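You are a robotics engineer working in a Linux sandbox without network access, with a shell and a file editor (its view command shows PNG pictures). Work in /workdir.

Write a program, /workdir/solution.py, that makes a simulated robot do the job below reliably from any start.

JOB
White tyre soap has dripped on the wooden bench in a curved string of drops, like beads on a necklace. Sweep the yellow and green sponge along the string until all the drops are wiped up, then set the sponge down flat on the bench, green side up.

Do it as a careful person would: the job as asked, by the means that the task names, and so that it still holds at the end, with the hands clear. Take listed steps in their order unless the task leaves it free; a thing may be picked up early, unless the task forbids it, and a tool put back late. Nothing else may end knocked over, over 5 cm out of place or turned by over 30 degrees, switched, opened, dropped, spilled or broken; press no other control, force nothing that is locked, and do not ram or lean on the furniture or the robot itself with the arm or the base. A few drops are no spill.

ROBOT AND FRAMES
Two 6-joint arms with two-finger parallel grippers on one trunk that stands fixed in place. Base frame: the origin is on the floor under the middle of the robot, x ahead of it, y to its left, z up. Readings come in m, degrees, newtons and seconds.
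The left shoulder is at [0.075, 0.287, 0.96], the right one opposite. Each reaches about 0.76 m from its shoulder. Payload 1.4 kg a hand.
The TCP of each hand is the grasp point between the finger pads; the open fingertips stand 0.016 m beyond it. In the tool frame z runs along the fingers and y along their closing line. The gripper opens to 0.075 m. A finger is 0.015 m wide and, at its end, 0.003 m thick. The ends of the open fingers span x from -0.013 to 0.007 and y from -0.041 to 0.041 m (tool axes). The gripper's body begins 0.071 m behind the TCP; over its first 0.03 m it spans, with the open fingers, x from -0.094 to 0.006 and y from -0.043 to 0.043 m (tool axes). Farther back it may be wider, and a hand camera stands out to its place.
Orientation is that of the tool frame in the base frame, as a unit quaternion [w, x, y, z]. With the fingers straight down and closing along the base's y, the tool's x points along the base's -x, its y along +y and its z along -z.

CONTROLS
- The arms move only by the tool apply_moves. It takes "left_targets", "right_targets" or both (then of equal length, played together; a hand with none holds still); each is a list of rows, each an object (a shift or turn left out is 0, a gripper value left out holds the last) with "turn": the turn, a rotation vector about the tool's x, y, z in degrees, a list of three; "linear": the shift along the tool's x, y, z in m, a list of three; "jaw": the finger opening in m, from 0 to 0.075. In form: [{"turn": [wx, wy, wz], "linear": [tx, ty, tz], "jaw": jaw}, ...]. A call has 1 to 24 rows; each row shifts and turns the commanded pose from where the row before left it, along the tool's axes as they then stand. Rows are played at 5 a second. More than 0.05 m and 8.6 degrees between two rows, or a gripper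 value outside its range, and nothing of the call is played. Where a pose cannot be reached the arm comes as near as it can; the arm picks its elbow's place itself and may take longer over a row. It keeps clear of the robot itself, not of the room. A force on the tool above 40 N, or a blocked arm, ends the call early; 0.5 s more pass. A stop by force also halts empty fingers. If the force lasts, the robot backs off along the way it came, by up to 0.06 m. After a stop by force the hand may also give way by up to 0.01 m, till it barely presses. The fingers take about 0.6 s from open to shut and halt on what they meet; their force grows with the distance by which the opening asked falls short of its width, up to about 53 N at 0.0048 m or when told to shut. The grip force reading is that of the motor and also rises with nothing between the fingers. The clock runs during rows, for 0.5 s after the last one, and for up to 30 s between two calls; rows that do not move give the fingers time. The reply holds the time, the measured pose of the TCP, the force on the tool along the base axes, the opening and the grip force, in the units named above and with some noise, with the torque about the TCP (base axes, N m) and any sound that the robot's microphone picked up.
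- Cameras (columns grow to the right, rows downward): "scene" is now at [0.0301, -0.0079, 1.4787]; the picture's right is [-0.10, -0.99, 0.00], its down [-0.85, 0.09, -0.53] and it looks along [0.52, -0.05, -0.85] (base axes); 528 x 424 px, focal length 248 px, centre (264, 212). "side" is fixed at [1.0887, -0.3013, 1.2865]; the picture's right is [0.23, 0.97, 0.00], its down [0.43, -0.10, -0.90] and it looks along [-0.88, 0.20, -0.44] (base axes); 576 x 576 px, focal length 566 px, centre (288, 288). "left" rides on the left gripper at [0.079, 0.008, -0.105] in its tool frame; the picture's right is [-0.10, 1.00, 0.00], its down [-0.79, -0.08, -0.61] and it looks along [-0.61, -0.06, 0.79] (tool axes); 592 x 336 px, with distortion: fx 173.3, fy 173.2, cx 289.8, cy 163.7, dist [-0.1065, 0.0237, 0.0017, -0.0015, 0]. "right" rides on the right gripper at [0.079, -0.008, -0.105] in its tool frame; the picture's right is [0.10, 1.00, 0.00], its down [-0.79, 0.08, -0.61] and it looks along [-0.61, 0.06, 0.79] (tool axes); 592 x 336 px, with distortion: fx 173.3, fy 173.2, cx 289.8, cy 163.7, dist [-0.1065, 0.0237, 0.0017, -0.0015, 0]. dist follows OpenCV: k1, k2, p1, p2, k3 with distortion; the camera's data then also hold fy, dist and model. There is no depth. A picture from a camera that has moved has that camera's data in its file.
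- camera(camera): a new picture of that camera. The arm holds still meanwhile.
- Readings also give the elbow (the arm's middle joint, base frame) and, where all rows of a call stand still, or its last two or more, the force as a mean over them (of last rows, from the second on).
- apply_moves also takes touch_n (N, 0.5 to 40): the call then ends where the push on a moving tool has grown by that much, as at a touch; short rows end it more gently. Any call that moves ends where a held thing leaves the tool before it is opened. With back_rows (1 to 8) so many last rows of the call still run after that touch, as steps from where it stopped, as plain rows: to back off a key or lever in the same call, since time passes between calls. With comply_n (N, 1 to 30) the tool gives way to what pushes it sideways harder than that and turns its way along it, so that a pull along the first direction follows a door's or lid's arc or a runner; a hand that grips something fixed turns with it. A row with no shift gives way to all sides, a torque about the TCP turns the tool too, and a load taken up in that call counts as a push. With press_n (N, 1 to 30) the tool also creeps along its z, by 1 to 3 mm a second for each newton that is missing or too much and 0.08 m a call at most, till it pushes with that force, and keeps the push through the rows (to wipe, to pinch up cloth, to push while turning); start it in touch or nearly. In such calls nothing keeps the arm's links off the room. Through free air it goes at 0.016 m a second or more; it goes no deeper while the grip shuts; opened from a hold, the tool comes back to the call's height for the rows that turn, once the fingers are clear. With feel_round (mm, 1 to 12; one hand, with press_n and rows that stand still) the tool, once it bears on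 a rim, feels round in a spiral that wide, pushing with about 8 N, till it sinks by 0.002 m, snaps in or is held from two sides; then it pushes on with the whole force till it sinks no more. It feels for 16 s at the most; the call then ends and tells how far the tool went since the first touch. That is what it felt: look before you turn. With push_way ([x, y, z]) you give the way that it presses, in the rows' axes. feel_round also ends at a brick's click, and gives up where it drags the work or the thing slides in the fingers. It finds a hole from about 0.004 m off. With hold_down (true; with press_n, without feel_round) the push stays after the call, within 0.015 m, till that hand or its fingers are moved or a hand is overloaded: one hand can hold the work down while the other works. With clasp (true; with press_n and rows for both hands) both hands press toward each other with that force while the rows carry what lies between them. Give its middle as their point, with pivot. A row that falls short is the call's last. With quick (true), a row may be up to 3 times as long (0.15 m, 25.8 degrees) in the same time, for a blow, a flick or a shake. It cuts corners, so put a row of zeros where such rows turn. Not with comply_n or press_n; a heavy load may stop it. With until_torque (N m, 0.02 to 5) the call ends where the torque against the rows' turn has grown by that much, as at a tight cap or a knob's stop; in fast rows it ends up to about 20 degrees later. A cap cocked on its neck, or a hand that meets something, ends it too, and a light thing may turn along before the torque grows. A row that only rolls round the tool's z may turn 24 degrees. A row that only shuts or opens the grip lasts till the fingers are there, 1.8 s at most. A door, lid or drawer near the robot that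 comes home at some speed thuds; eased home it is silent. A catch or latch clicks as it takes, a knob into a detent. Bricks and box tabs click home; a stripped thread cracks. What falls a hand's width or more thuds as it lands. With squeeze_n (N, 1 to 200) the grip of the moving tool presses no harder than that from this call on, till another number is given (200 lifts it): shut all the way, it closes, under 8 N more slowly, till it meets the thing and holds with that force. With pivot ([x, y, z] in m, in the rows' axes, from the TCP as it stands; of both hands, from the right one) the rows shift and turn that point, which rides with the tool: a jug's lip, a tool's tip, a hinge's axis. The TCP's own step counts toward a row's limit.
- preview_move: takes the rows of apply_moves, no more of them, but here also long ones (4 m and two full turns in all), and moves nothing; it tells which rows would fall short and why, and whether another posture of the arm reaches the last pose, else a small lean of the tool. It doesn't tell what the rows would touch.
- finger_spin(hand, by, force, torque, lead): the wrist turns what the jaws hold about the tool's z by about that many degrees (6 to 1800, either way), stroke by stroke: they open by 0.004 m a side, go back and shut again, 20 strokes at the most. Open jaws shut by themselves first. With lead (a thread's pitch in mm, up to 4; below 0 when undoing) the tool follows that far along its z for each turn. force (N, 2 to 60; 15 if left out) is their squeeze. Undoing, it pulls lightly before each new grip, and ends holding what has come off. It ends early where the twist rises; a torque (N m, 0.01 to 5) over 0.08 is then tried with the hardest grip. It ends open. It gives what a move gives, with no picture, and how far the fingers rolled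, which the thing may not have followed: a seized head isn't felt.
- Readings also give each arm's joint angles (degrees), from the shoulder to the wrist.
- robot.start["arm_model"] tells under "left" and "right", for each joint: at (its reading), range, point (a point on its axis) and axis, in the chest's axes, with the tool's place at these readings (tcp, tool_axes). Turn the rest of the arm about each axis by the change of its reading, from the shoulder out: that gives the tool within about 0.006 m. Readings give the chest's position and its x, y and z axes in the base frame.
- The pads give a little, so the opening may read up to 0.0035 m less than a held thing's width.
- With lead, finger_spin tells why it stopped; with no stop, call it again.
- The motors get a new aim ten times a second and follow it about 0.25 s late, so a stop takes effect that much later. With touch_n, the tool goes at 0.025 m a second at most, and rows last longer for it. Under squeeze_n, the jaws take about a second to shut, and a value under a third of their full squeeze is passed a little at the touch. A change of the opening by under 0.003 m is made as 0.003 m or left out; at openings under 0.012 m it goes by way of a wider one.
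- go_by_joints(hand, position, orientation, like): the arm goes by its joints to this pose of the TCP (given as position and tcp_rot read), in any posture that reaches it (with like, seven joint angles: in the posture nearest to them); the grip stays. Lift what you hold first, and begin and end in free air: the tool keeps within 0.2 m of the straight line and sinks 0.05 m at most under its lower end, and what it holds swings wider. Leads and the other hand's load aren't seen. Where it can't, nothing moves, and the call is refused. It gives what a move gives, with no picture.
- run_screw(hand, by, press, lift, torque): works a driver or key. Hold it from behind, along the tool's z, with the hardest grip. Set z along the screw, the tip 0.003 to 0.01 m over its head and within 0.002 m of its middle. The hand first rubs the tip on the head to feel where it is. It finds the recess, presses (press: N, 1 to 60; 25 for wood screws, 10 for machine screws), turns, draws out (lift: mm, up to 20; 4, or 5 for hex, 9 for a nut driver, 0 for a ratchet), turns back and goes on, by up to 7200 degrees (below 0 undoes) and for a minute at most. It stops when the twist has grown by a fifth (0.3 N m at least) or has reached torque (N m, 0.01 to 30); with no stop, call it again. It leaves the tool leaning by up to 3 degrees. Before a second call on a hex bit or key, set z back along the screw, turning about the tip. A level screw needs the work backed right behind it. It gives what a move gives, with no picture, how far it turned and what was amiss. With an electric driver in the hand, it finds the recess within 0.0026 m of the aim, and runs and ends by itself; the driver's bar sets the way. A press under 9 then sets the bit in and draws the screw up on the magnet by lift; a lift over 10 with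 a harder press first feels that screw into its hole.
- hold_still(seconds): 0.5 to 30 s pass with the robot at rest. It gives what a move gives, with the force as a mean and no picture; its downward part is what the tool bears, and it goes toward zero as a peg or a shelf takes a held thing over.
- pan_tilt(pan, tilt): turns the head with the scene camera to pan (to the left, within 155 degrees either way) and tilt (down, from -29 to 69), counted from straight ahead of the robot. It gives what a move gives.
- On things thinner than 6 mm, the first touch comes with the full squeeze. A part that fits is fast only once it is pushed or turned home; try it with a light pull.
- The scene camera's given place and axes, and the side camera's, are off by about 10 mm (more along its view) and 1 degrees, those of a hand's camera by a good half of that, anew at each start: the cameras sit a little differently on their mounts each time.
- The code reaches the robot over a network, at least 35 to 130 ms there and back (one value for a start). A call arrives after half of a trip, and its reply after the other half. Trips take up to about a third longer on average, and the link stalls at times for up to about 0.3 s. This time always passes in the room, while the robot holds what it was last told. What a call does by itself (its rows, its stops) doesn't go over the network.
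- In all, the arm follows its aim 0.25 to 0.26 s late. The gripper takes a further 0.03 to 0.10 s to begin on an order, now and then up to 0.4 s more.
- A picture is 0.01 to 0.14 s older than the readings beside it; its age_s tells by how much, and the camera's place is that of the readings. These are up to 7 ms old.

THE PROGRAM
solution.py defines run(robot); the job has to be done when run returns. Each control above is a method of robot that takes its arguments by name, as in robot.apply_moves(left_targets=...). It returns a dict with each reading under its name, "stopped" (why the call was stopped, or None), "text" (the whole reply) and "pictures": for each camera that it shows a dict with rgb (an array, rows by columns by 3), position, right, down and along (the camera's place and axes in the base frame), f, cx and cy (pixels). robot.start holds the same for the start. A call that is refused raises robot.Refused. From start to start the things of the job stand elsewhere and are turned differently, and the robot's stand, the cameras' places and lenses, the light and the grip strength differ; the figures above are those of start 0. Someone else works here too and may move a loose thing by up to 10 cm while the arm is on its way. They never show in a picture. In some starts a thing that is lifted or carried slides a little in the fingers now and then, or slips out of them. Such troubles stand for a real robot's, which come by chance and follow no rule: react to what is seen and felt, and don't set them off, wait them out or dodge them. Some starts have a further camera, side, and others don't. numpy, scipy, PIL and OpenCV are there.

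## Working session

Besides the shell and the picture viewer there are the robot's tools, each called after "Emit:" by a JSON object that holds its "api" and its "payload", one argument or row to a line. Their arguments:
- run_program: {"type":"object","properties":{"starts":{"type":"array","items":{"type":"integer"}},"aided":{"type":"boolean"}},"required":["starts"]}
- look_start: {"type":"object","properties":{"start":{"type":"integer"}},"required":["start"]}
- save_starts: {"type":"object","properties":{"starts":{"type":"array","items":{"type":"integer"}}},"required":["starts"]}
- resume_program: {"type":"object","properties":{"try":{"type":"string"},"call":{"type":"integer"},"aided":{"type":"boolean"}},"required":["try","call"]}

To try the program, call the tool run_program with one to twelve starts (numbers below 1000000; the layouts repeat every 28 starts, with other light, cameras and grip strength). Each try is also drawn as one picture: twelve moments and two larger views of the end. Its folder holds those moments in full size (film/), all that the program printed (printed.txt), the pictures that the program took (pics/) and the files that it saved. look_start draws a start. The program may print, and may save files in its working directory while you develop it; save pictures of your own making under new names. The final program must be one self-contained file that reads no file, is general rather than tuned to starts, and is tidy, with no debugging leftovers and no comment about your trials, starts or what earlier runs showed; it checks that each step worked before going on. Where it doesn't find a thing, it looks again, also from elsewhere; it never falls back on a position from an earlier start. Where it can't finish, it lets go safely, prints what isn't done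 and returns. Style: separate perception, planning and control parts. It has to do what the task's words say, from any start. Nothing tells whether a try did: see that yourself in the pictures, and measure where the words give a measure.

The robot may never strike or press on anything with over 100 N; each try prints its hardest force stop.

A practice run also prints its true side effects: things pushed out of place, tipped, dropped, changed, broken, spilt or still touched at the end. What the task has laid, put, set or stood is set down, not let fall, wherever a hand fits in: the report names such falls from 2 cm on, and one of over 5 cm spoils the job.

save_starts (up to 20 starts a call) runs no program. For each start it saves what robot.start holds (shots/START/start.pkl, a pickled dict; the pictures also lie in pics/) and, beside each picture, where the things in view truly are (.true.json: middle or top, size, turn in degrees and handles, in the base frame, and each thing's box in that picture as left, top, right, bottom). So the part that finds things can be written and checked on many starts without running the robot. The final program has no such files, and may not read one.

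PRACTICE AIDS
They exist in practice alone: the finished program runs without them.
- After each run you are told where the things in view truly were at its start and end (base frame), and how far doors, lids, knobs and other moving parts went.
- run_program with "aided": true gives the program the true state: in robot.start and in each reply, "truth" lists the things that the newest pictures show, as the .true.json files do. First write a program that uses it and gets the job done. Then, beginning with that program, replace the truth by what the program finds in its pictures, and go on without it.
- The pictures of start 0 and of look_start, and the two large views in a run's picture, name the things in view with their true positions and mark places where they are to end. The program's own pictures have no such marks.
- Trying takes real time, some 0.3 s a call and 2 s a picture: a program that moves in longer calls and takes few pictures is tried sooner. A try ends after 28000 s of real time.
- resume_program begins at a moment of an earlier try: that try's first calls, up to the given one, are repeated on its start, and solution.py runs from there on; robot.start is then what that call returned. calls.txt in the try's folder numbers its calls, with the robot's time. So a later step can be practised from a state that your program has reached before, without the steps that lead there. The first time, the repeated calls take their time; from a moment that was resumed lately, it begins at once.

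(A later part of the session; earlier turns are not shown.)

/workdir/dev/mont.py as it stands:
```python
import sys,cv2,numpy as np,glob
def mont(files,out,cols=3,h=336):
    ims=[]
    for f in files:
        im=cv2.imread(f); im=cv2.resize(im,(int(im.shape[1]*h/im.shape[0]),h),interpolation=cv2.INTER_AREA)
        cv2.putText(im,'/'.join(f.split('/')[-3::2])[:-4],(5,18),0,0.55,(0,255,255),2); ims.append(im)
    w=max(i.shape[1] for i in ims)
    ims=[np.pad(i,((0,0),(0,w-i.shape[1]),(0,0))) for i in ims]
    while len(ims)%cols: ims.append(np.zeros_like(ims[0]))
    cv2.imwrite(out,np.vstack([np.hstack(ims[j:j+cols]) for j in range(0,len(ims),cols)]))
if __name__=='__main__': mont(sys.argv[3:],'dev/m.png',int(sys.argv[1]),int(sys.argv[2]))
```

Emit:
{"api": "run_program", "payload": {
  "starts": [17,0,1]
}}

```text
start 17: the program ran to its end; ended at 81 s after 66 calls; force stops 0; side effects: none; picture: runs/006_start17/film.png
truly, at the start (base frame, m): sponge middle [0.444, -0.084, 0.816]; new inner tube valve middle [0.574, -0.19, 0.836], turned -90.0 degrees; new inner tube middle [0.694, -0.19, 0.819]; red valve tool middle [0.61, 0.199, 0.806], turned -70.0 degrees; soap brush middle [0.71, -0.22, 0.808], turned -90.0 degrees
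truly, at the end (base frame, m): sponge middle [0.421, 0.376, 0.816]; left bench drawer middle [0.438, 0.42, 0.685], slid to 0.0 (shut 0.0, open 0.33); thirteenth length of the rear tyre bead middle [0.617, 0.455, 0.898], turned to -0.0 degrees (shut 0.0, open 85.0); twelfth length of the rear tyre bead middle [0.617, 0.545, 0.898], turned to -0.0 degrees (shut 0.0, open 85.0); fourteenth length of the rear tyre bead middle [0.652, 0.371, 0.898], turned to -0.0 degrees (shut 0.0, open 85.0); right bench drawer middle [0.438, -0.62, 0.685], slid to 0.0 (shut 0.0, open 0.33); new inner tube valve middle [0.574, -0.19, 0.836], turned -90.0 degrees; eleventh length of the rear tyre bead middle [0.652, 0.629, 0.898], turned to -0.0 degrees (shut 0.0, open 85.0); red valve tool middle [0.61, 0.199, 0.806], turned -70.0 degrees
truly, parts that move: left bench drawer slides from 0 (shut) to 330 (open) mm: 0 at the start, 0 to 0 on the way, 0 at the end; thirteenth length of the rear tyre bead turns from 0 (shut) to 85 (open) degrees: -0 at the start, -0 to -0 on the way, -0 at the end; twelfth length of the rear tyre bead turns from 0 (shut) to 85 (open) degrees: -0 at the start, -0 to -0 on the way, -0 at the end; fourteenth length of the rear tyre bead turns from 0 (shut) to 85 (open) degrees: -0 at the start, -0 to -0 on the way, -0 at the end; eleventh length of the rear tyre bead turns from 0 (shut) to 85 (open) degrees: -0 at the start, -0 to -0 on the way, -0 at the end; right bench drawer slides from 0 (shut) to 330 (open) mm: 0 at the start, 0 to 0 on the way, 0 at the end; fifteenth length of the rear tyre bead turns from 0 (shut) to 85 (open) degrees: -0 at the start, -0 to -0 on the way, -0 at the end; sixteenth length of the rear tyre bead turns from 0 (shut) to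 85 (open) degrees: -0 at the start, -0 to -0 on the way, -0 at the end
n=2 t=18.8 p=[ 0.432  -0.0701  0.8282] d=[0. 0. 3.] dr=[ 0.1 -0.2 -0.1] F=[0.3, -1.6, 1.0] op=0.075 g=0.1 
[14] l n=1 t=19.6 p=[ 0.4325 -0.0707  0.8308] d=[-0.  1.  1.] dr=[ 0.1 -0.2 -0.1] F=[-5.6, 4.6, -0.6] op=0.075 g=0.2 
[16] l n=3 t=21.3 p=[ 0.4337 -0.0718  0.8346] d=[ 1. -0.  5.] dr=[ 0.  -0.5 -0.1] F=[-0.8, 0.2, -0.3] op=0.036 g=6.3 stopped in row 3 (left hand): the held thing left the tool; the commanded pose is now the measured one
[17] l n=3 t=22.6 p=[ 0.4336 -0.0719  0.8345] d=[-0. -0. -0.] dr=[-0.1  0.  -0. ] F=[0.3, -0.5, 1.7] op=0.036 g=6.4 
[19] l n=6 t=24.5 p=[ 0.4198 -0.0224  0.85  ] d=[-1. -2. -7.] dr=[-0.   0.7 -0.7] F=[3.7, -4.4, -0.1] op=0.0359 g=6.3 
[22] l n=28 t=31.3 p=[0.4379 0.2083 0.8261] d=[ 16. -21.  12.] dr=[-4.4 -3.4 -0.9] F=[2.2, -4.9, 4.6] op=0.036 g=7.7 
[27] l n=25 t=37.7 p=[ 0.4264 -0.0034  0.8283] d=[ 6. 17. 14.] dr=[ 2.6 -1.3  0.5] F=[-7.1, 10.4, 4.1] op=0.036 g=7.9 
[32] l n=26 t=44.2 p=[0.4553 0.2083 0.8265] d=[ 15. -21.  13.] dr=[-4.2 -3.3 -0.9] F=[5.1, -3.9, 4.0] op=0.036 g=6.7 
[37] l n=25 t=50.6 p=[ 0.4448 -0.0043  0.8285] d=[ 6. 16. 15.] dr=[ 2.1 -1.3  0.5] F=[-5.0, 6.9, 4.6] op=0.036 g=7.4 
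[42] l n=27 t=57.4 p=[0.4209 0.2075 0.8257] d=[ 17. -21.  12.] dr=[-4.6 -3.6 -1. ] F=[3.6, -5.1, 3.9] op=0.036 g=7.0 
[47] l n=25 t=63.8 p=[ 0.4081 -0.0027  0.8279] d=[ 6. 18. 14.] dr=[ 2.6 -1.2  0.5] F=[0.0, 5.8, 5.2] op=0.036 g=6.9 
  >> [50] resting_place: ([0.4115 0.3729 0.808 ], Hold(left yaw 12 pitch 20 lean 0))
[52] l n=30 t=71.1 p=[0.3989 0.3701 0.8536] d=[-4. -1. -3.] dr=[-0.   0.7 -0.1] F=[1.9, -1.0, -1.2] op=0.0359 g=6.0 
[55] l n=3 t=72.5 p=[0.409  0.3724 0.8389] d=[1. 0. 3.] dr=[ 0.1 -0.4 -0. ] F=[-0.1, -0.1, 1.3] op=0.0359 g=6.0 
[56] l n=2 t=73.4 p=[0.4082 0.3723 0.8331] d=[6. 1. 5.] dr=[ 0.1 -1.1 -0. ] F=[2.3, -0.3, 2.7] op=0.0359 g=6.5 
[57] l n=1 t=74.2 p=[0.407  0.3723 0.8316] d=[10.  2.  4.] dr=[ 0.3 -1.7 -0. ] F=[4.9, 0.5, 2.2] op=0.036 g=6.6 
[58] l n=1 t=75.0 p=[0.4059 0.3718 0.8318] d=[12.  3.  4.] dr=[ 0.5 -2.2 -0. ] F=[4.5, 1.1, 2.0] op=0.036 g=6.4 
[60] l n=3 t=76.4 p=[0.4019 0.3706 0.831 ] d=[8. 2. 3.] dr=[ 0.2 -1.2 -0.1] F=[2.7, 1.3, 0.8] op=0.075 g=0.0 
[62] l n=3 t=77.7 p=[0.3995 0.3705 0.8847] d=[-2. -0. -6.] dr=[-0.2  0.7 -0. ] F=[-0.2, -0.5, -3.6] op=0.075 g=0.0 
[63] l n=2 t=78.7 p=[0.3973 0.3702 0.9177] d=[-2. -0. -7.] dr=[-0.2  0.7 -0. ] F=[-4.2, -1.0, -3.4] op=0.075 g=0.1 
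[64] l n=7 t=80.7 p=[0.2788 0.4406 0.9942] d=[-1.  1. -6.] dr=[-0.3  0.7  0.2] F=[-0.7, -0.9, -1.5] op=0.075 g=0.0

start 0: the program ran to its end; ended at 105 s after 91 calls; force stops 0; side effects: none; picture: runs/006_start0/film.png
truly, at the start (base frame, m): sponge middle [0.476, -0.166, 0.816]; right bench drawer middle [0.488, -0.57, 0.685], slid to 0.0 (shut 0.0, open 0.33)
truly, at the end (base frame, m): sponge middle [0.473, 0.437, 0.816]; left bench drawer middle [0.488, 0.47, 0.685], slid to 0.0 (shut 0.0, open 0.33); right bench drawer middle [0.488, -0.57, 0.685], slid to 0.0 (shut 0.0, open 0.33); thirteenth length of the rear tyre bead middle [0.667, 0.505, 0.898], turned to -0.0 degrees (shut 0.0, open 85.0); twelfth length of the rear tyre bead middle [0.667, 0.595, 0.898], turned to -0.0 degrees (shut 0.0, open 85.0); fourteenth length of the rear tyre bead middle [0.702, 0.421, 0.898], turned to -0.0 degrees (shut 0.0, open 85.0)
truly, parts that move: right bench drawer slides from 0 (shut) to 330 (open) mm: 0 at the start, 0 to 0 on the way, 0 at the end; left bench drawer slides from 0 (shut) to 330 (open) mm: 0 at the start, 0 to 0 on the way, 0 at the end; thirteenth length of the rear tyre bead turns from 0 (shut) to 85 (open) degrees: -0 at the start, -0 to -0 on the way, -0 at the end; twelfth length of the rear tyre bead turns from 0 (shut) to 85 (open) degrees: -0 at the start, -0 to -0 on the way, -0 at the end; fourteenth length of the rear tyre bead turns from 0 (shut) to 85 (open) degrees: -0 at the start, -0 to -0 on the way, -0 at the end; fifteenth length of the rear tyre bead turns from 0 (shut) to 85 (open) degrees: -0 at the start, -0 to -0 on the way, -0 at the end; sixteenth length of the rear tyre bead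 turns from 0 (shut) to 85 (open) degrees: -0 at the start, -0 to -0 on the way, -0 at the end; first length of the rear tyre bead turns from 0 (shut) to 85 (open) degrees: -0 at the start, -0 to -0 on the way, -0 at the end
  0.8154] d=[-2. -1. -2.] dr=[ 0.2  0.4 -0. ] F=[7.4, -6.6, 1.3] op=0.0749 g=0.1 
[38] l n=2 t=39.9 p=[ 0.476  -0.1379  0.8378] d=[ 1. -3.  7.] dr=[-0.8 -0.6 -0. ] F=[-6.0, 5.6, -0.1] op=0.0749 g=0.0 
[39] l n=2 t=40.9 p=[ 0.4704 -0.1327  0.8197] d=[-3. -0. -2.] dr=[ 0.3  0.6 -0.1] F=[6.1, -5.7, 1.5] op=0.0749 g=0.0 
[40] l n=2 t=41.9 p=[ 0.4772 -0.1388  0.8404] d=[ 1. -4.  9.] dr=[-0.9 -0.8  0.1] F=[-6.8, 6.8, 0.6] op=0.0749 g=0.1 
[42] l n=3 t=43.7 p=[ 0.4777 -0.1395  0.8432] d=[ 1. -4. 12.] dr=[-0.9 -0.9  0.2] F=[-4.5, 4.3, 0.2] op=0.0346 g=3.6 
[44] l n=10 t=46.5 p=[0.4736 0.0406 0.8477] d=[-1. -2. -6.] dr=[ 0.3  0.5 -0.7] F=[6.2, -5.4, -0.9] op=0.0346 g=3.4 
[47] l n=28 t=53.5 p=[0.4979 0.2754 0.8287] d=[ 19. -16.  18.] dr=[-2.7 -4.6 -1.6] F=[1.7, -3.6, 4.5] op=0.0346 g=3.7 
[52] l n=25 t=60.1 p=[0.4905 0.057  0.8317] d=[16. 15. 21.] dr=[ 2.  -4.   1.8] F=[-3.8, 5.8, 4.6] op=0.0346 g=3.9 
[57] l n=26 t=67.0 p=[0.5141 0.278  0.8291] d=[ 17. -13.  18.] dr=[-2.5 -4.4 -1.5] F=[1.2, -2.9, 3.8] op=0.0346 g=3.9 
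[62] l n=25 t=73.6 p=[0.5076 0.0546 0.832 ] d=[15. 12. 21.] dr=[ 1.7 -4.2  1.7] F=[-5.0, 7.4, 4.2] op=0.0346 g=4.4 
[67] l n=27 t=80.6 p=[0.4796 0.2755 0.8279] d=[ 18. -16.  17.] dr=[-2.9 -4.7 -1.7] F=[1.1, -3.3, 3.9] op=0.0346 g=4.5 
[72] l n=25 t=87.2 p=[0.4721 0.0562 0.8314] d=[16. 14. 21.] dr=[ 2.  -4.2  1.8] F=[-5.4, 10.3, 5.1] op=0.0346 g=4.0 
  >> [75] resting_place: ([0.4641 0.4322 0.8076], Hold(left yaw 18 pitch 35 lean 0))
[77] l n=30 t=94.9 p=[0.4507 0.4261 0.8531] d=[-2. -3. -1.] dr=[-0.2  0.4 -0.1] F=[-6.1, -3.0, 0.5] op=0.0346 g=3.4 
[80] l n=4 t=96.5 p=[0.4564 0.43   0.8344] d=[ 1. -1.  5.] dr=[ 0.  -0.2 -0.1] F=[-1.0, -1.3, 2.5] op=0.0346 g=3.5 
[81] l n=1 t=97.4 p=[0.4569 0.4299 0.8329] d=[5. 0. 9.] dr=[ 0.2 -0.9 -0.1] F=[0.3, -1.6, 3.9] op=0.0346 g=3.1 
[82] l n=1 t=98.2 p=[0.4571 0.43   0.8304] d=[ 9.  2. 10.] dr=[ 0.6 -1.7 -0. ] F=[0.5, 0.1, 3.3] op=0.0346 g=4.3 
[83] l n=1 t=99.0 p=[0.4563 0.43   0.8292] d=[12.  3. 10.] dr=[ 0.7 -2.2 -0. ] F=[2.7, 0.4, 3.1] op=0.0346 g=4.4 
[85] l n=3 t=100.6 p=[0.4534 0.4291 0.8269] d=[9. 2. 8.] dr=[ 0.6 -1.7 -0. ] F=[1.7, 0.9, 1.8] op=0.0746 g=0.1 
[87] l n=4 t=102.1 p=[0.452  0.4289 0.9013] d=[-1. -0. -6.] dr=[-0.2  0.9 -0.1] F=[-1.5, -1.8, -2.4] op=0.0746 g=0.1 
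[88] l n=1 t=103.0 p=[0.4512 0.4283 0.9159] d=[-1. -1. -5.] dr=[-0.1  0.8 -0.1] F=[-0.4, 0.4, -4.1] op=0.0746 g=0.1 
[89] l n=8 t=105.2 p=[0.2823 0.4399 0.9963] d=[ 2. -0. -4.] dr=[-0.2  0.7  0.1] F=[0.3, -1.1, -1.7] op=0.0746 g=0.1

start 1: the program crashed; ended at 50 s after 44 calls; force stops 0; side effects: sponge is still touched; sponge was laid on the spill, not wiped over it; picture: runs/006_start1/film.png
truly, at the start (base frame, m): sponge middle [0.567, -0.088, 0.816]; new inner tube valve middle [0.674, -0.19, 0.836], turned -90.0 degrees; red valve tool middle [0.71, 0.199, 0.806], turned -70.0 degrees
truly, at the end (base frame, m): sponge middle [0.493, -0.052, 0.831]; new inner tube valve middle [0.674, -0.19, 0.836], turned -90.0 degrees; red valve tool middle [0.71, 0.199, 0.806], turned -70.0 degrees; new inner tube middle [0.794, -0.19, 0.819]; soap brush middle [0.81, -0.22, 0.808], turned -90.0 degrees; right bench drawer middle [0.538, -0.62, 0.685], slid to 0.0 (shut 0.0, open 0.33)
truly, parts that move: left bench drawer slides from 0 (shut) to 330 (open) mm: 0 at the start, 0 to 0 on the way, 0 at the end; thirteenth length of the rear tyre bead turns from 0 (shut) to 85 (open) degrees: -0 at the start, -0 to -0 on the way, -0 at the end; right bench drawer slides from 0 (shut) to 330 (open) mm: 0 at the start, 0 to 0 on the way, 0 at the end
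.6] op=0.0751 g=0.1 
  >> [31] find_sponge: Sponge([ 0.5093 -0.0709  0.8002] yaw -14.9 tilt [0. 0.] mis 2.58)
  >> [31] grasp: (Hold(left yaw -15 pitch 25 lean 0), Hold(left yaw 0 pitch 25 lean 0))
  >> [32] find_camera_shift: [-0.     -0.0005  0.0005]
[33] l n=21 t=42.1 p=[ 0.4477 -0.0268  0.9145] d=[-1.  3.  3.] dr=[-0.3  0.6 -0. ] F=[2.7, -0.9, 1.7] op=0.0751 g=0.1 
  >> [34] find_sponge: Sponge([ 0.4837 -0.0608  0.8149] yaw -12.9 tilt [ 3.3 -0.3] mis 0.41)
[35] l n=3 t=43.4 p=[ 0.4741 -0.0585  0.8777] d=[-1.  3.  3.] dr=[0.1 0.1 0.1] F=[-8.1, 7.1, -2.2] op=0.0751 g=0.0 
  >> [36] find_sponge: Sponge([ 0.4833 -0.0626  0.8123] yaw -12.2 tilt [3.5 0.3] mis 0.38)
[37] l n=6 t=45.3 p=[ 0.4748 -0.0621  0.8382] d=[-0.  2.  5.] dr=[-0.4  0.1 -0.1] F=[-0.6, 0.7, 1.9] op=0.0751 g=0.0 
[38] l n=1 t=46.0 p=[ 0.4735 -0.0607  0.8321] d=[-1.  2.  2.] dr=[-0.2  0.4 -0.2] F=[3.1, -3.8, 1.1] op=0.0751 g=0.1 
[39] l n=1 t=46.8 p=[ 0.4741 -0.0595  0.8323] d=[-0.  3. -2.] dr=[-0.2  0.5 -0.1] F=[0.2, -0.7, 0.1] op=0.0751 g=0.1 
[40] l n=1 t=47.5 p=[ 0.4739 -0.0611  0.8358] d=[-1.  2. -1.] dr=[-0.2  0.4 -0.1] F=[-4.8, 3.4, -0.6] op=0.0751 g=0.1 
[42] l n=3 t=49.2 p=[ 0.4752 -0.0618  0.8395] d=[1. 1. 2.] dr=[-0.5  0.2 -0.1] F=[-3.3, 3.9, 0.6] op=0.0363 g=7.6 
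[44] l n=5 t=50.4 p=[ 0.4757 -0.0556  0.8555] d=[-42. -28.  -5.] dr=[  0.3   0.5 -11.1] F=[2.6, -3.2, 1.0] op=0.0363 g=6.5 stopped in row 3 (left hand): the held thing left the tool; the commanded pose is now the measured one
Traceback (most recent call last):
  File "solution.py", line 878, in run
    try: _run(_Rec(robot))
         ~~~~^^^^^^^^^^^^^
  File "solution.py", line 840, in run
    Job(robot).run()
    ~~~~~~~~~~~~~~^^
  File "solution.py", line 828, in run
    end = self.sweep(hold, base, sweep)
  File "solution.py", line 810, in sweep
    self.carry(hold, start, sweep, path[0])
    ~~~~~~~~~~^^^^^^^^^^^^^^^^^^^^^^^^^^^^^
  File "solution.py", line 794, in carry
    arm.glide(carry_path(arm.model, hold, goal_hold, start, goal), 0.025)
    ~~~~~~~~~^^^^^^^^^^^^^^^^^^^^^^^^^^^^^^^^^^^^^^^^^^^^^^^^^^^^^^^^^^^^
  File "solution.py", line 677, in glide
    raise Setback(stopped)
<run_path>.Setback: stopped in row 3 (left hand): the held thing left the tool; the commanded pose is now the measured one
```

```bash
cd /workdir; head -22 runs/006_start17/printed.txt | cut -c1-200; echo; head -50 runs/006_start0/printed.txt | cut -c1-200; echo; head -32 runs/006_start1/printed.txt | cut -c1-200;  python3 dev/mont.py 3 336 $(ls runs/006_start17/pics/*left.png | tail -n +3); cp dev/m.png dev/m2.png
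```

```text
[0] l n=0 t=0.0 p=[0.253  0.1045 1.0297] d=[0. 0. 0.] dr=[0. 0. 0.] F=[-0.3, 0.6, -0.2] op=0.075 g=0.1 
[1] l n=14 t=3.4 p=[0.2799 0.4406 1.0004] d=[-0.  1.  0.] dr=[-0.1  0.5  0.5] F=[2.2, 1.4, 2.2] op=0.075 g=0.1 
[1] r n=0 t=3.4 p=[ 0.3071 -0.1303  0.9889] d=[0. 0. 0.] dr=[0. 0. 0.] F=[0.1, 0.2, 0.5] op=0.075 g=0.0 
[2] r n=13 t=6.6 p=[ 0.281  -0.4398  1.0001] d=[1. 0. 0.] dr=[ 0.1  0.6 -0.1] F=[5.5, -1.2, 2.7] op=0.075 g=0.1 
  >> [4] find_sponge: Sponge([ 0.4332 -0.0739  0.8   ] yaw -32.6 tilt [0. 0.] mis 1.06)
  >> [4] grasp: (Hold(left yaw -33 pitch 20 lean 0), Hold(left yaw 0 pitch 20 lean 0))
  >> [5] find_camera_shift: [0.0095 0.0006 0.0011]
[6] l n=21 t=12.9 p=[ 0.3963 -0.0382  0.9114] d=[-2.  3.  2.] dr=[-0.   0.4 -0.1] F=[-7.2, 9.0, -2.4] op=0.075 g=0.0 
  >> [7] find_sponge: Sponge([ 0.4372 -0.0772  0.8085] yaw -34.2 tilt [-1.  -2.2] mis 0.30)
[8] l n=4 t=14.4 p=[ 0.4322 -0.0753  0.8745] d=[0. 0. 4.] dr=[-0.4 -0.7  0.2] F=[-8.4, 7.2, -2.4] op=0.075 g=0.0 
[9] l n=1 t=15.2 p=[ 0.4291 -0.072   0.8642] d=[-1.  1. -4.] dr=[0.3 0.2 0.2] F=[6.9, -6.9, 0.0] op=0.075 g=0.0 
[10] l n=1 t=15.9 p=[ 0.4301 -0.0731  0.8735] d=[-1.  0. -3.] dr=[ 0.1 -0.2  0.2] F=[2.1, -3.3, 0.3] op=0.075 g=0.0 
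  >> [11] find_sponge: Sponge([ 0.4397 -0.076   0.808 ] yaw -33.6 tilt [-0.7 -2.3] mis 0.29)
[12] l n=6 t=17.8 p=[ 0.435  -0.0727  0.8415] d=[ 1. -1.  7.] dr=[-0.3 -0.7 -0.2] F=[0.8, -0.2, 2.2] op=0.075 g=0.0 
[13] l n=2 t=18.8 p=[ 0.432  -0.0701  0.8282] d=[0. 0. 3.] dr=[ 0.1 -0.2 -0.1] F=[0.3, -1.6, 1.0] op=0.075 g=0.1 
[14] l n=1 t=19.6 p=[ 0.4325 -0.0707  0.8308] d=[-0.  1.  1.] dr=[ 0.1 -0.2 -0.1] F=[-5.6, 4.6, -0.6] op=0.075 g=0.2 
[16] l n=3 t=21.3 p=[ 0.4337 -0.0718  0.8346] d=[ 1. -0.  5.] dr=[ 0.  -0.5 -0.1] F=[-0.8, 0.2, -0.3] op=0.036 g=6.3 stopped in row 3 (left hand): the held thing left the tool; the commanded pose is n
[17] l n=3 t=22.6 p=[ 0.4336 -0.0719  0.8345] d=[-0. -0. -0.] dr=[-0.1  0.  -0. ] F=[0.3, -0.5, 1.7] op=0.036 g=6.4 
[19] l n=6 t=24.5 p=[ 0.4198 -0.0224  0.85  ] d=[-1. -2. -7.] dr=[-0.   0.7 -0.7] F=[3.7, -4.4, -0.1] op=0.0359 g=6.3 
[22] l n=28 t=31.3 p=[0.4379 0.2083 0.8261] d=[ 16. -21.  12.] dr=[-4.4 -3.4 -0.9] F=[2.2, -4.9, 4.6] op=0.036 g=7.7 
[27] l n=25 t=37.7 p=[ 0.4264 -0.0034  0.8283] d=[ 6. 17. 14.] dr=[ 2.6 -1.3  0.5] F=[-7.1, 10.4, 4.1] op=0.036 g=7.9 
[32] l n=26 t=44.2 p=[0.4553 0.2083 0.8265] d=[ 15. -21.  13.] dr=[-4.2 -3.3 -0.9] F=[5.1, -3.9, 4.0] op=0.036 g=6.7 

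[0] l n=0 t=0.0 p=[0.2592 0.0822 0.9876] d=[0. 0. 0.] dr=[0. 0. 0.] F=[0.1, 0.6, -0.6] op=0.0749 g=0.0 
[1] l n=15 t=3.6 p=[0.2786 0.4388 1.0009] d=[-1. -1.  1.] dr=[-0.   0.6  0.3] F=[4.6, 1.4, 3.9] op=0.0749 g=0.0 
[1] r n=0 t=3.6 p=[ 0.2579 -0.4657  0.9864] d=[0. 0. 0.] dr=[ 0.   0.1 -0. ] F=[-0.1, -0.6, 0.0] op=0.0749 g=0.0 
[2] r n=4 t=5.0 p=[ 0.2798 -0.4412  0.9999] d=[-0. -1. -0.] dr=[-0.2  0.9  0.1] F=[0.8, -1.1, -0.2] op=0.0749 g=0.1 
  >> [4] find_sponge: Sponge([ 0.45   -0.173   0.8002] yaw -60.0 tilt [0. 0.] mis 1.82)
  >> [4] grasp: (Hold(left yaw -60 pitch 35 lean 0), Hold(left yaw -0 pitch 35 lean 0))
  >> [5] find_camera_shift: [-0.0095  0.0071  0.0031]
[6] l n=24 t=12.2 p=[ 0.4182 -0.1277  0.909 ] d=[-1.  4.  2.] dr=[ 0.3  0.3 -0. ] F=[-2.5, 2.8, 0.4] op=0.0749 g=0.0 
  >> [7] find_sponge: Sponge([ 0.4788 -0.1553  0.8036] yaw -61.7 tilt [-3.1  0.3] mis 0.39)
[8] l n=4 t=13.9 p=[ 0.4734 -0.1495  0.8674] d=[-0. -0.  5.] dr=[-0.1 -0.4  0.5] F=[-3.0, 3.5, 2.4] op=0.0749 g=0.1 
[9] l n=1 t=14.7 p=[ 0.4718 -0.1453  0.8518] d=[-2. -0. -8.] dr=[1.  0.7 0.3] F=[3.9, -4.7, -0.5] op=0.0749 g=0.0 
[10] l n=1 t=15.5 p=[ 0.4728 -0.1458  0.8711] d=[-2. -1. -2.] dr=[ 0.2 -0.1  0.4] F=[-1.3, 0.1, -0.8] op=0.0749 g=0.0 
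[11] l n=1 t=16.4 p=[ 0.4742 -0.1453  0.871 ] d=[-1. -1.  4.] dr=[ 0.1 -0.2  0.3] F=[-3.6, 3.1, 1.4] op=0.0749 g=0.1 
  >> [12] find_sponge: Sponge([ 0.4779 -0.145   0.8072] yaw -61.1 tilt [-2.7 -0.2] mis 0.43)
[13] l n=1 t=17.4 p=[ 0.4699 -0.132   0.8514] d=[ -4.   1. -14.] dr=[ 1.1  1.1 -0.1] F=[10.2, -10.6, -0.1] op=0.0749 g=0.0 
[14] l n=1 t=18.2 p=[ 0.4776 -0.1387  0.8973] d=[ 1. -3. 15.] dr=[-1.2 -1.5  0.1] F=[-7.2, 6.6, 0.4] op=0.0749 g=0.0 
[15] l n=2 t=19.2 p=[ 0.4675 -0.1301  0.8426] d=[ -3.   2. -11.] dr=[ 0.8  1.  -0.1] F=[8.0, -8.1, 0.6] op=0.0749 g=0.0 
[16] l n=2 t=20.3 p=[ 0.4756 -0.1372  0.8863] d=[-0. -0.  7.] dr=[-0.6 -0.7  0.1] F=[-9.6, 9.8, -1.8] op=0.0749 g=0.1 
  >> [17] find_sponge: Sponge([ 0.4792 -0.1462  0.8073] yaw -61.4 tilt [-2.5 -0.3] mis 0.46)
[18] l n=1 t=21.3 p=[ 0.47   -0.1339  0.8515] d=[ -4.   2. -10.] dr=[1.2 1.  0.1] F=[12.4, -12.1, 0.0] op=0.0749 g=0.1 
[19] l n=1 t=22.2 p=[ 0.4784 -0.14    0.8904] d=[ 1. -2. 11.] dr=[-0.8 -1.3  0.4] F=[-4.8, 4.6, 0.5] op=0.0749 g=0.1 
[20] l n=2 t=23.2 p=[ 0.469  -0.1323  0.8474] d=[ -3.   1. -10.] dr=[1.  0.9 0.2] F=[8.8, -8.2, 0.5] op=0.0749 g=0.1 
[21] l n=2 t=24.2 p=[ 0.478  -0.1394  0.8854] d=[ 1. -2.  7.] dr=[-0.3 -0.8  0.3] F=[-5.5, 4.6, -0.3] op=0.0749 g=0.1 
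  >> [22] find_sponge: Sponge([ 0.4786 -0.145   0.8081] yaw -61.3 tilt [-2.9 -0.3] mis 0.48)
[23] l n=1 t=25.2 p=[ 0.4672 -0.1303  0.8464] d=[ -5.   2. -16.] dr=[ 1.3  1.5 -0.1] F=[-5.1, 5.4, -2.1] op=0.0749 g=0.0 
[24] l n=2 t=26.3 p=[ 0.4766 -0.1377  0.8893] d=[-1. -0.  5.] dr=[-0.5 -0.6  0.2] F=[-2.2, 2.4, 0.7] op=0.0749 g=0.1 
[25] l n=2 t=27.3 p=[ 0.4701 -0.1321  0.8497] d=[ -4.   2. -15.] dr=[ 1.4  1.4 -0. ] F=[10.3, -10.1, -0.2] op=0.0749 g=0.0 
[26] l n=2 t=28.3 p=[ 0.4782 -0.1392  0.8965] d=[ 1. -2. 12.] dr=[-1.1 -1.4  0.3] F=[-0.4, 1.1, 1.0] op=0.0749 g=0.0 
  >> [27] find_sponge: Sponge([ 0.4779 -0.1437  0.8086] yaw -61.2 tilt [-2.6 -0.2] mis 0.48)
[28] l n=2 t=29.5 p=[ 0.4682 -0.1308  0.8454] d=[ -3.   0. -12.] dr=[ 1.   1.1 -0.2] F=[6.5, -5.9, -0.5] op=0.0749 g=0.0 
[29] l n=2 t=30.6 p=[ 0.4759 -0.1362  0.8896] d=[ 1. -2.  7.] dr=[-0.6 -0.8  0.1] F=[-9.8, 9.6, -2.1] op=0.0749 g=0.0 
[30] l n=2 t=31.6 p=[ 0.4688 -0.1303  0.8486] d=[ -3.   1. -14.] dr=[1.3 1.4 0. ] F=[7.0, -7.0, 0.0] op=0.0749 g=0.1 
[31] l n=2 t=32.6 p=[ 0.4762 -0.137   0.8928] d=[ 1. -3.  9.] dr=[-0.5 -0.9  0.2] F=[-6.5, 6.8, -1.2] op=0.0749 g=0.1 
  >> [32] find_sponge: Sponge([ 0.4791 -0.1457  0.8076] yaw -61.4 tilt [-2.5 -0.3] mis 0.43)
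[33] l n=2 t=33.8 p=[ 0.4693 -0.1311  0.8484] d=[ -3.   2. -12.] dr=[1.1 1.1 0.1] F=[1.3, -1.9, -1.0] op=0.0749 g=0.1 
[34] l n=2 t=34.8 p=[ 0.4786 -0.1398  0.8884] d=[ 2. -2.  8.] dr=[-0.6 -0.9  0.3] F=[-3.8, 3.3, 0.2] op=0.0749 g=0.1 
[35] l n=2 t=35.8 p=[ 0.4696 -0.1318  0.8535] d=[-2.  1. -8.] dr=[ 0.7  0.7 -0.1] F=[11.0, -11.7, 0.8] op=0.0749 g=0.0 
[36] l n=1 t=36.7 p=[ 0.4774 -0.1395  0.8888] d=[ 2. -3. 12.] dr=[-0.9 -1.2  0.2] F=[-7.5, 7.6, -0.9] op=0.0749 g=0.1 
[37] l n=8 t=38.9 p=[ 0.4699 -0.1337  0.8154] d=[-2. -1. -2.] dr=[ 0.2  0.4 -0. ] F=[7.4, -6.6, 1.3] op=0.0749 g=0.1 
[38] l n=2 t=39.9 p=[ 0.476  -0.1379  0.8378] d=[ 1. -3.  7.] dr=[-0.8 -0.6 -0. ] F=[-6.0, 5.6, -0.1] op=0.0749 g=0.0 
[39] l n=2 t=40.9 p=[ 0.4704 -0.1327  0.8197] d=[-3. -0. -2.] dr=[ 0.3  0.6 -0.1] F=[6.1, -5.7, 1.5] op=0.0749 g=0.0 
[40] l n=2 t=41.9 p=[ 0.4772 -0.1388  0.8404] d=[ 1. -4.  9.] dr=[-0.9 -0.8  0.1] F=[-6.8, 6.8, 0.6] op=0.0749 g=0.1 
[42] l n=3 t=43.7 p=[ 0.4777 -0.1395  0.8432] d=[ 1. -4. 12.] dr=[-0.9 -0.9  0.2] F=[-4.5, 4.3, 0.2] op=0.0346 g=3.6 
[44] l n=10 t=46.5 p=[0.4736 0.0406 0.8477] d=[-1. -2. -6.] dr=[ 0.3  0.5 -0.7] F=[6.2, -5.4, -0.9] op=0.0346 g=3.4 
[47] l n=28 t=53.5 p=[0.4979 0.2754 0.8287] d=[ 19. -16.  18.] dr=[-2.7 -4.6 -1.6] F=[1.7, -3.6, 4.5] op=0.0346 g=3.7 
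[52] l n=25 t=60.1 p=[0.4905 0.057  0.8317] d=[16. 15. 21.] dr=[ 2.  -4.   1.8] F=[-3.8, 5.8, 4.6] op=0.0346 g=3.9 
[57] l n=26 t=67.0 p=[0.5141 0.278  0.8291] d=[ 17. -13.  18.] dr=[-2.5 -4.4 -1.5] F=[1.2, -2.9, 3.8] op=0.0346 g=3.9 
[62] l n=25 t=73.6 p=[0.5076 0.0546 0.832 ] d=[15. 12. 21.] dr=[ 1.7 -4.2  1.7] F=[-5.0, 7.4, 4.2] op=0.0346 g=4.4 
[67] l n=27 t=80.6 p=[0.4796 0.2755 0.8279] d=[ 18. -16.  17.] dr=[-2.9 -4.7 -1.7] F=[1.1, -3.3, 3.9] op=0.0346 g=4.5 
[72] l n=25 t=87.2 p=[0.4721 0.0562 0.8314] d=[16. 14. 21.] dr=[ 2.  -4.2  1.8] F=[-5.4, 10.3, 5.1] op=0.0346 g=4.0 

[0] l n=0 t=0.0 p=[0.3091 0.1265 0.9892] d=[0. 0. 0.] dr=[0. 0. 0.] F=[-0.5, 0.3, -0.2] op=0.0751 g=0.1 
[1] l n=13 t=3.2 p=[0.2804 0.441  1.    ] d=[0. 1. 0.] dr=[-0.1  0.5 -0. ] F=[3.2, 0.4, 1.9] op=0.0751 g=0.1 
[1] r n=0 t=3.2 p=[ 0.2944 -0.1563  0.9879] d=[ 0. -0.  0.] dr=[0. 0. 0.] F=[-0.1, -0.3, -0.1] op=0.0751 g=0.0 
[2] r n=12 t=6.1 p=[ 0.2801 -0.4399  0.9994] d=[ 0.  0. -1.] dr=[-0.2  0.3 -0.1] F=[5.4, -2.3, 2.7] op=0.0751 g=0.0 
  >> [4] find_sponge: Sponge([ 0.5873 -0.1014  0.8002] yaw -72.6 tilt [0. 0.] mis 3.26)
  >> [4] grasp: (Hold(right yaw -73 pitch 15 lean 15), None)
  >> [5] find_camera_shift: [-0.0046 -0.0064  0.0005]
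[6] r n=23 t=12.9 p=[ 0.5426 -0.1111  0.9154] d=[-2. -1.  3.] dr=[0.2 0.1 0.1] F=[4.3, 1.2, 0.6] op=0.0751 g=0.1 
  >> [7] find_sponge: Sponge([ 0.5656 -0.0922  0.8041] yaw -74.6 tilt [ 0.6 -1.2] mis 0.38)
[8] r n=3 t=14.2 p=[ 0.5588 -0.0867  0.8704] d=[-3. -2.  3.] dr=[0.2 0.1 0.3] F=[-11.0, -5.2, -2.0] op=0.0751 g=0.1 
  >> [9] find_sponge: Sponge([ 0.5661 -0.0882  0.8032] yaw -74.6 tilt [ 1.6 -1.9] mis 0.29)
[10] r n=6 t=16.1 p=[ 0.5651 -0.0813  0.8365] d=[ 2. -0.  9.] dr=[ 0.7 -0.8  0.3] F=[0.2, 0.3, 1.8] op=0.0751 g=0.0 
[11] r n=1 t=16.8 p=[ 0.5605 -0.0833  0.8233] d=[ 2. -1.  2.] dr=[ 0.5 -0.3  0.1] F=[7.4, 3.5, 2.2] op=0.0751 g=0.0 
[12] r n=1 t=17.6 p=[ 0.5598 -0.083   0.8238] d=[ 1. -2. -4.] dr=[ 0.4 -0.1  0.1] F=[-4.3, -3.5, -1.1] op=0.0751 g=0.0 
[13] r n=1 t=18.4 p=[ 0.5582 -0.0835  0.8289] d=[-1. -3. -5.] dr=[0.1 0.4 0.1] F=[-7.8, -4.9, -1.3] op=0.0751 g=0.1 
[15] r n=3 t=20.1 p=[ 0.5598 -0.0835  0.8362] d=[ 0. -3.  2.] dr=[0.2 0.2 0. ] F=[-0.7, -0.7, -0.3] op=0.0355 g=5.3 stopped in row 2 (right hand): the held thing left the tool; the commanded pose is n
[16] r n=3 t=21.3 p=[ 0.5598 -0.0835  0.8362] d=[0. 0. 0.] dr=[0. 0. 0.] F=[-1.8, -0.7, -0.9] op=0.0355 g=5.5 
  >> [17] handover: ([ 0.4888 -0.0618  0.8032], Hold(right yaw -15 pitch 15 lean 0))
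[18] r n=10 t=24.1 p=[ 0.4831 -0.061   0.8462] d=[ 1. -1. -7.] dr=[-0.4  0.3 -0.4] F=[4.6, 2.4, -0.9] op=0.0355 g=5.0 
[20] r n=3 t=25.3 p=[ 0.4823 -0.061   0.8379] d=[ 1. -2.  3.] dr=[-0.1 -0.1 -0.5] F=[5.8, 2.7, 3.6] op=0.0359 g=5.7 
[21] r n=2 t=26.3 p=[ 0.4826 -0.0605  0.8348] d=[ 2. -3. 10.] dr=[ 0.1 -0.5 -0.3] F=[-1.0, -0.9, 4.4] op=0.0359 g=5.9 
[22] r n=1 t=27.0 p=[ 0.4829 -0.0602  0.8317] d=[ 3. -3. 14.] dr=[ 0.2 -0.7 -0.5] F=[3.6, 1.8, 5.5] op=0.0359 g=6.6 
[23] r n=1 t=27.8 p=[ 0.4831 -0.0601  0.8291] d=[ 4. -3. 15.] dr=[ 0.3 -0.8 -0.4] F=[4.1, 0.5, 5.9] op=0.0363 g=6.8 
[25] r n=3 t=29.4 p=[ 0.4835 -0.0583  0.8265] d=[ 5. -1. 12.] dr=[ 0.4 -1.1 -0.2] F=[0.7, -0.3, 2.9] op=0.0751 g=0.1 
[27] r n=4 t=30.9 p=[ 0.4823 -0.0598  0.8805] d=[-1. -2. -6.] dr=[-0.7  0.6 -0.2] F=[-3.6, -2.4, -2.0] op=0.0751 g=0.1 
[28] r n=2 t=31.8 p=[ 0.4832 -0.059   0.9263] d=[1. 1. 6.] dr=[ 0.2 -1.1 -0.3] F=[-8.6, -4.2, -1.5] op=0.0751 g=0.1 
[29] r n=18 t=35.9 p=[ 0.2821 -0.4401  0.9994] d=[ 2. -0. -1.] dr=[-0.3  0.4 -0.3] F=[6.4, -1.7, 2.6] op=0.0751 g=0.1 
  >> [31] find_sponge: Sponge([ 0.5093 -0.0709  0.8002] yaw -14.9 tilt [0. 0.] mis 2.58)
  >> [31] grasp: (Hold(left yaw -15 pitch 25 lean 0), Hold(left yaw 0 pitch 25 lean 0))
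  >> [32] find_camera_shift: [-0.     -0.0005  0.0005]
[33] l n=21 t=42.1 p=[ 0.4477 -0.0268  0.9145] d=[-1.  3.  3.] dr=[-0.3  0.6 -0. ] F=[2.7, -0.9, 1.7] op=0.0751 g=0.1 
  >> [34] find_sponge: Sponge([ 0.4837 -0.0608  0.8149] yaw -12.9 tilt [ 3.3 -0.3] mis 0.41)
```

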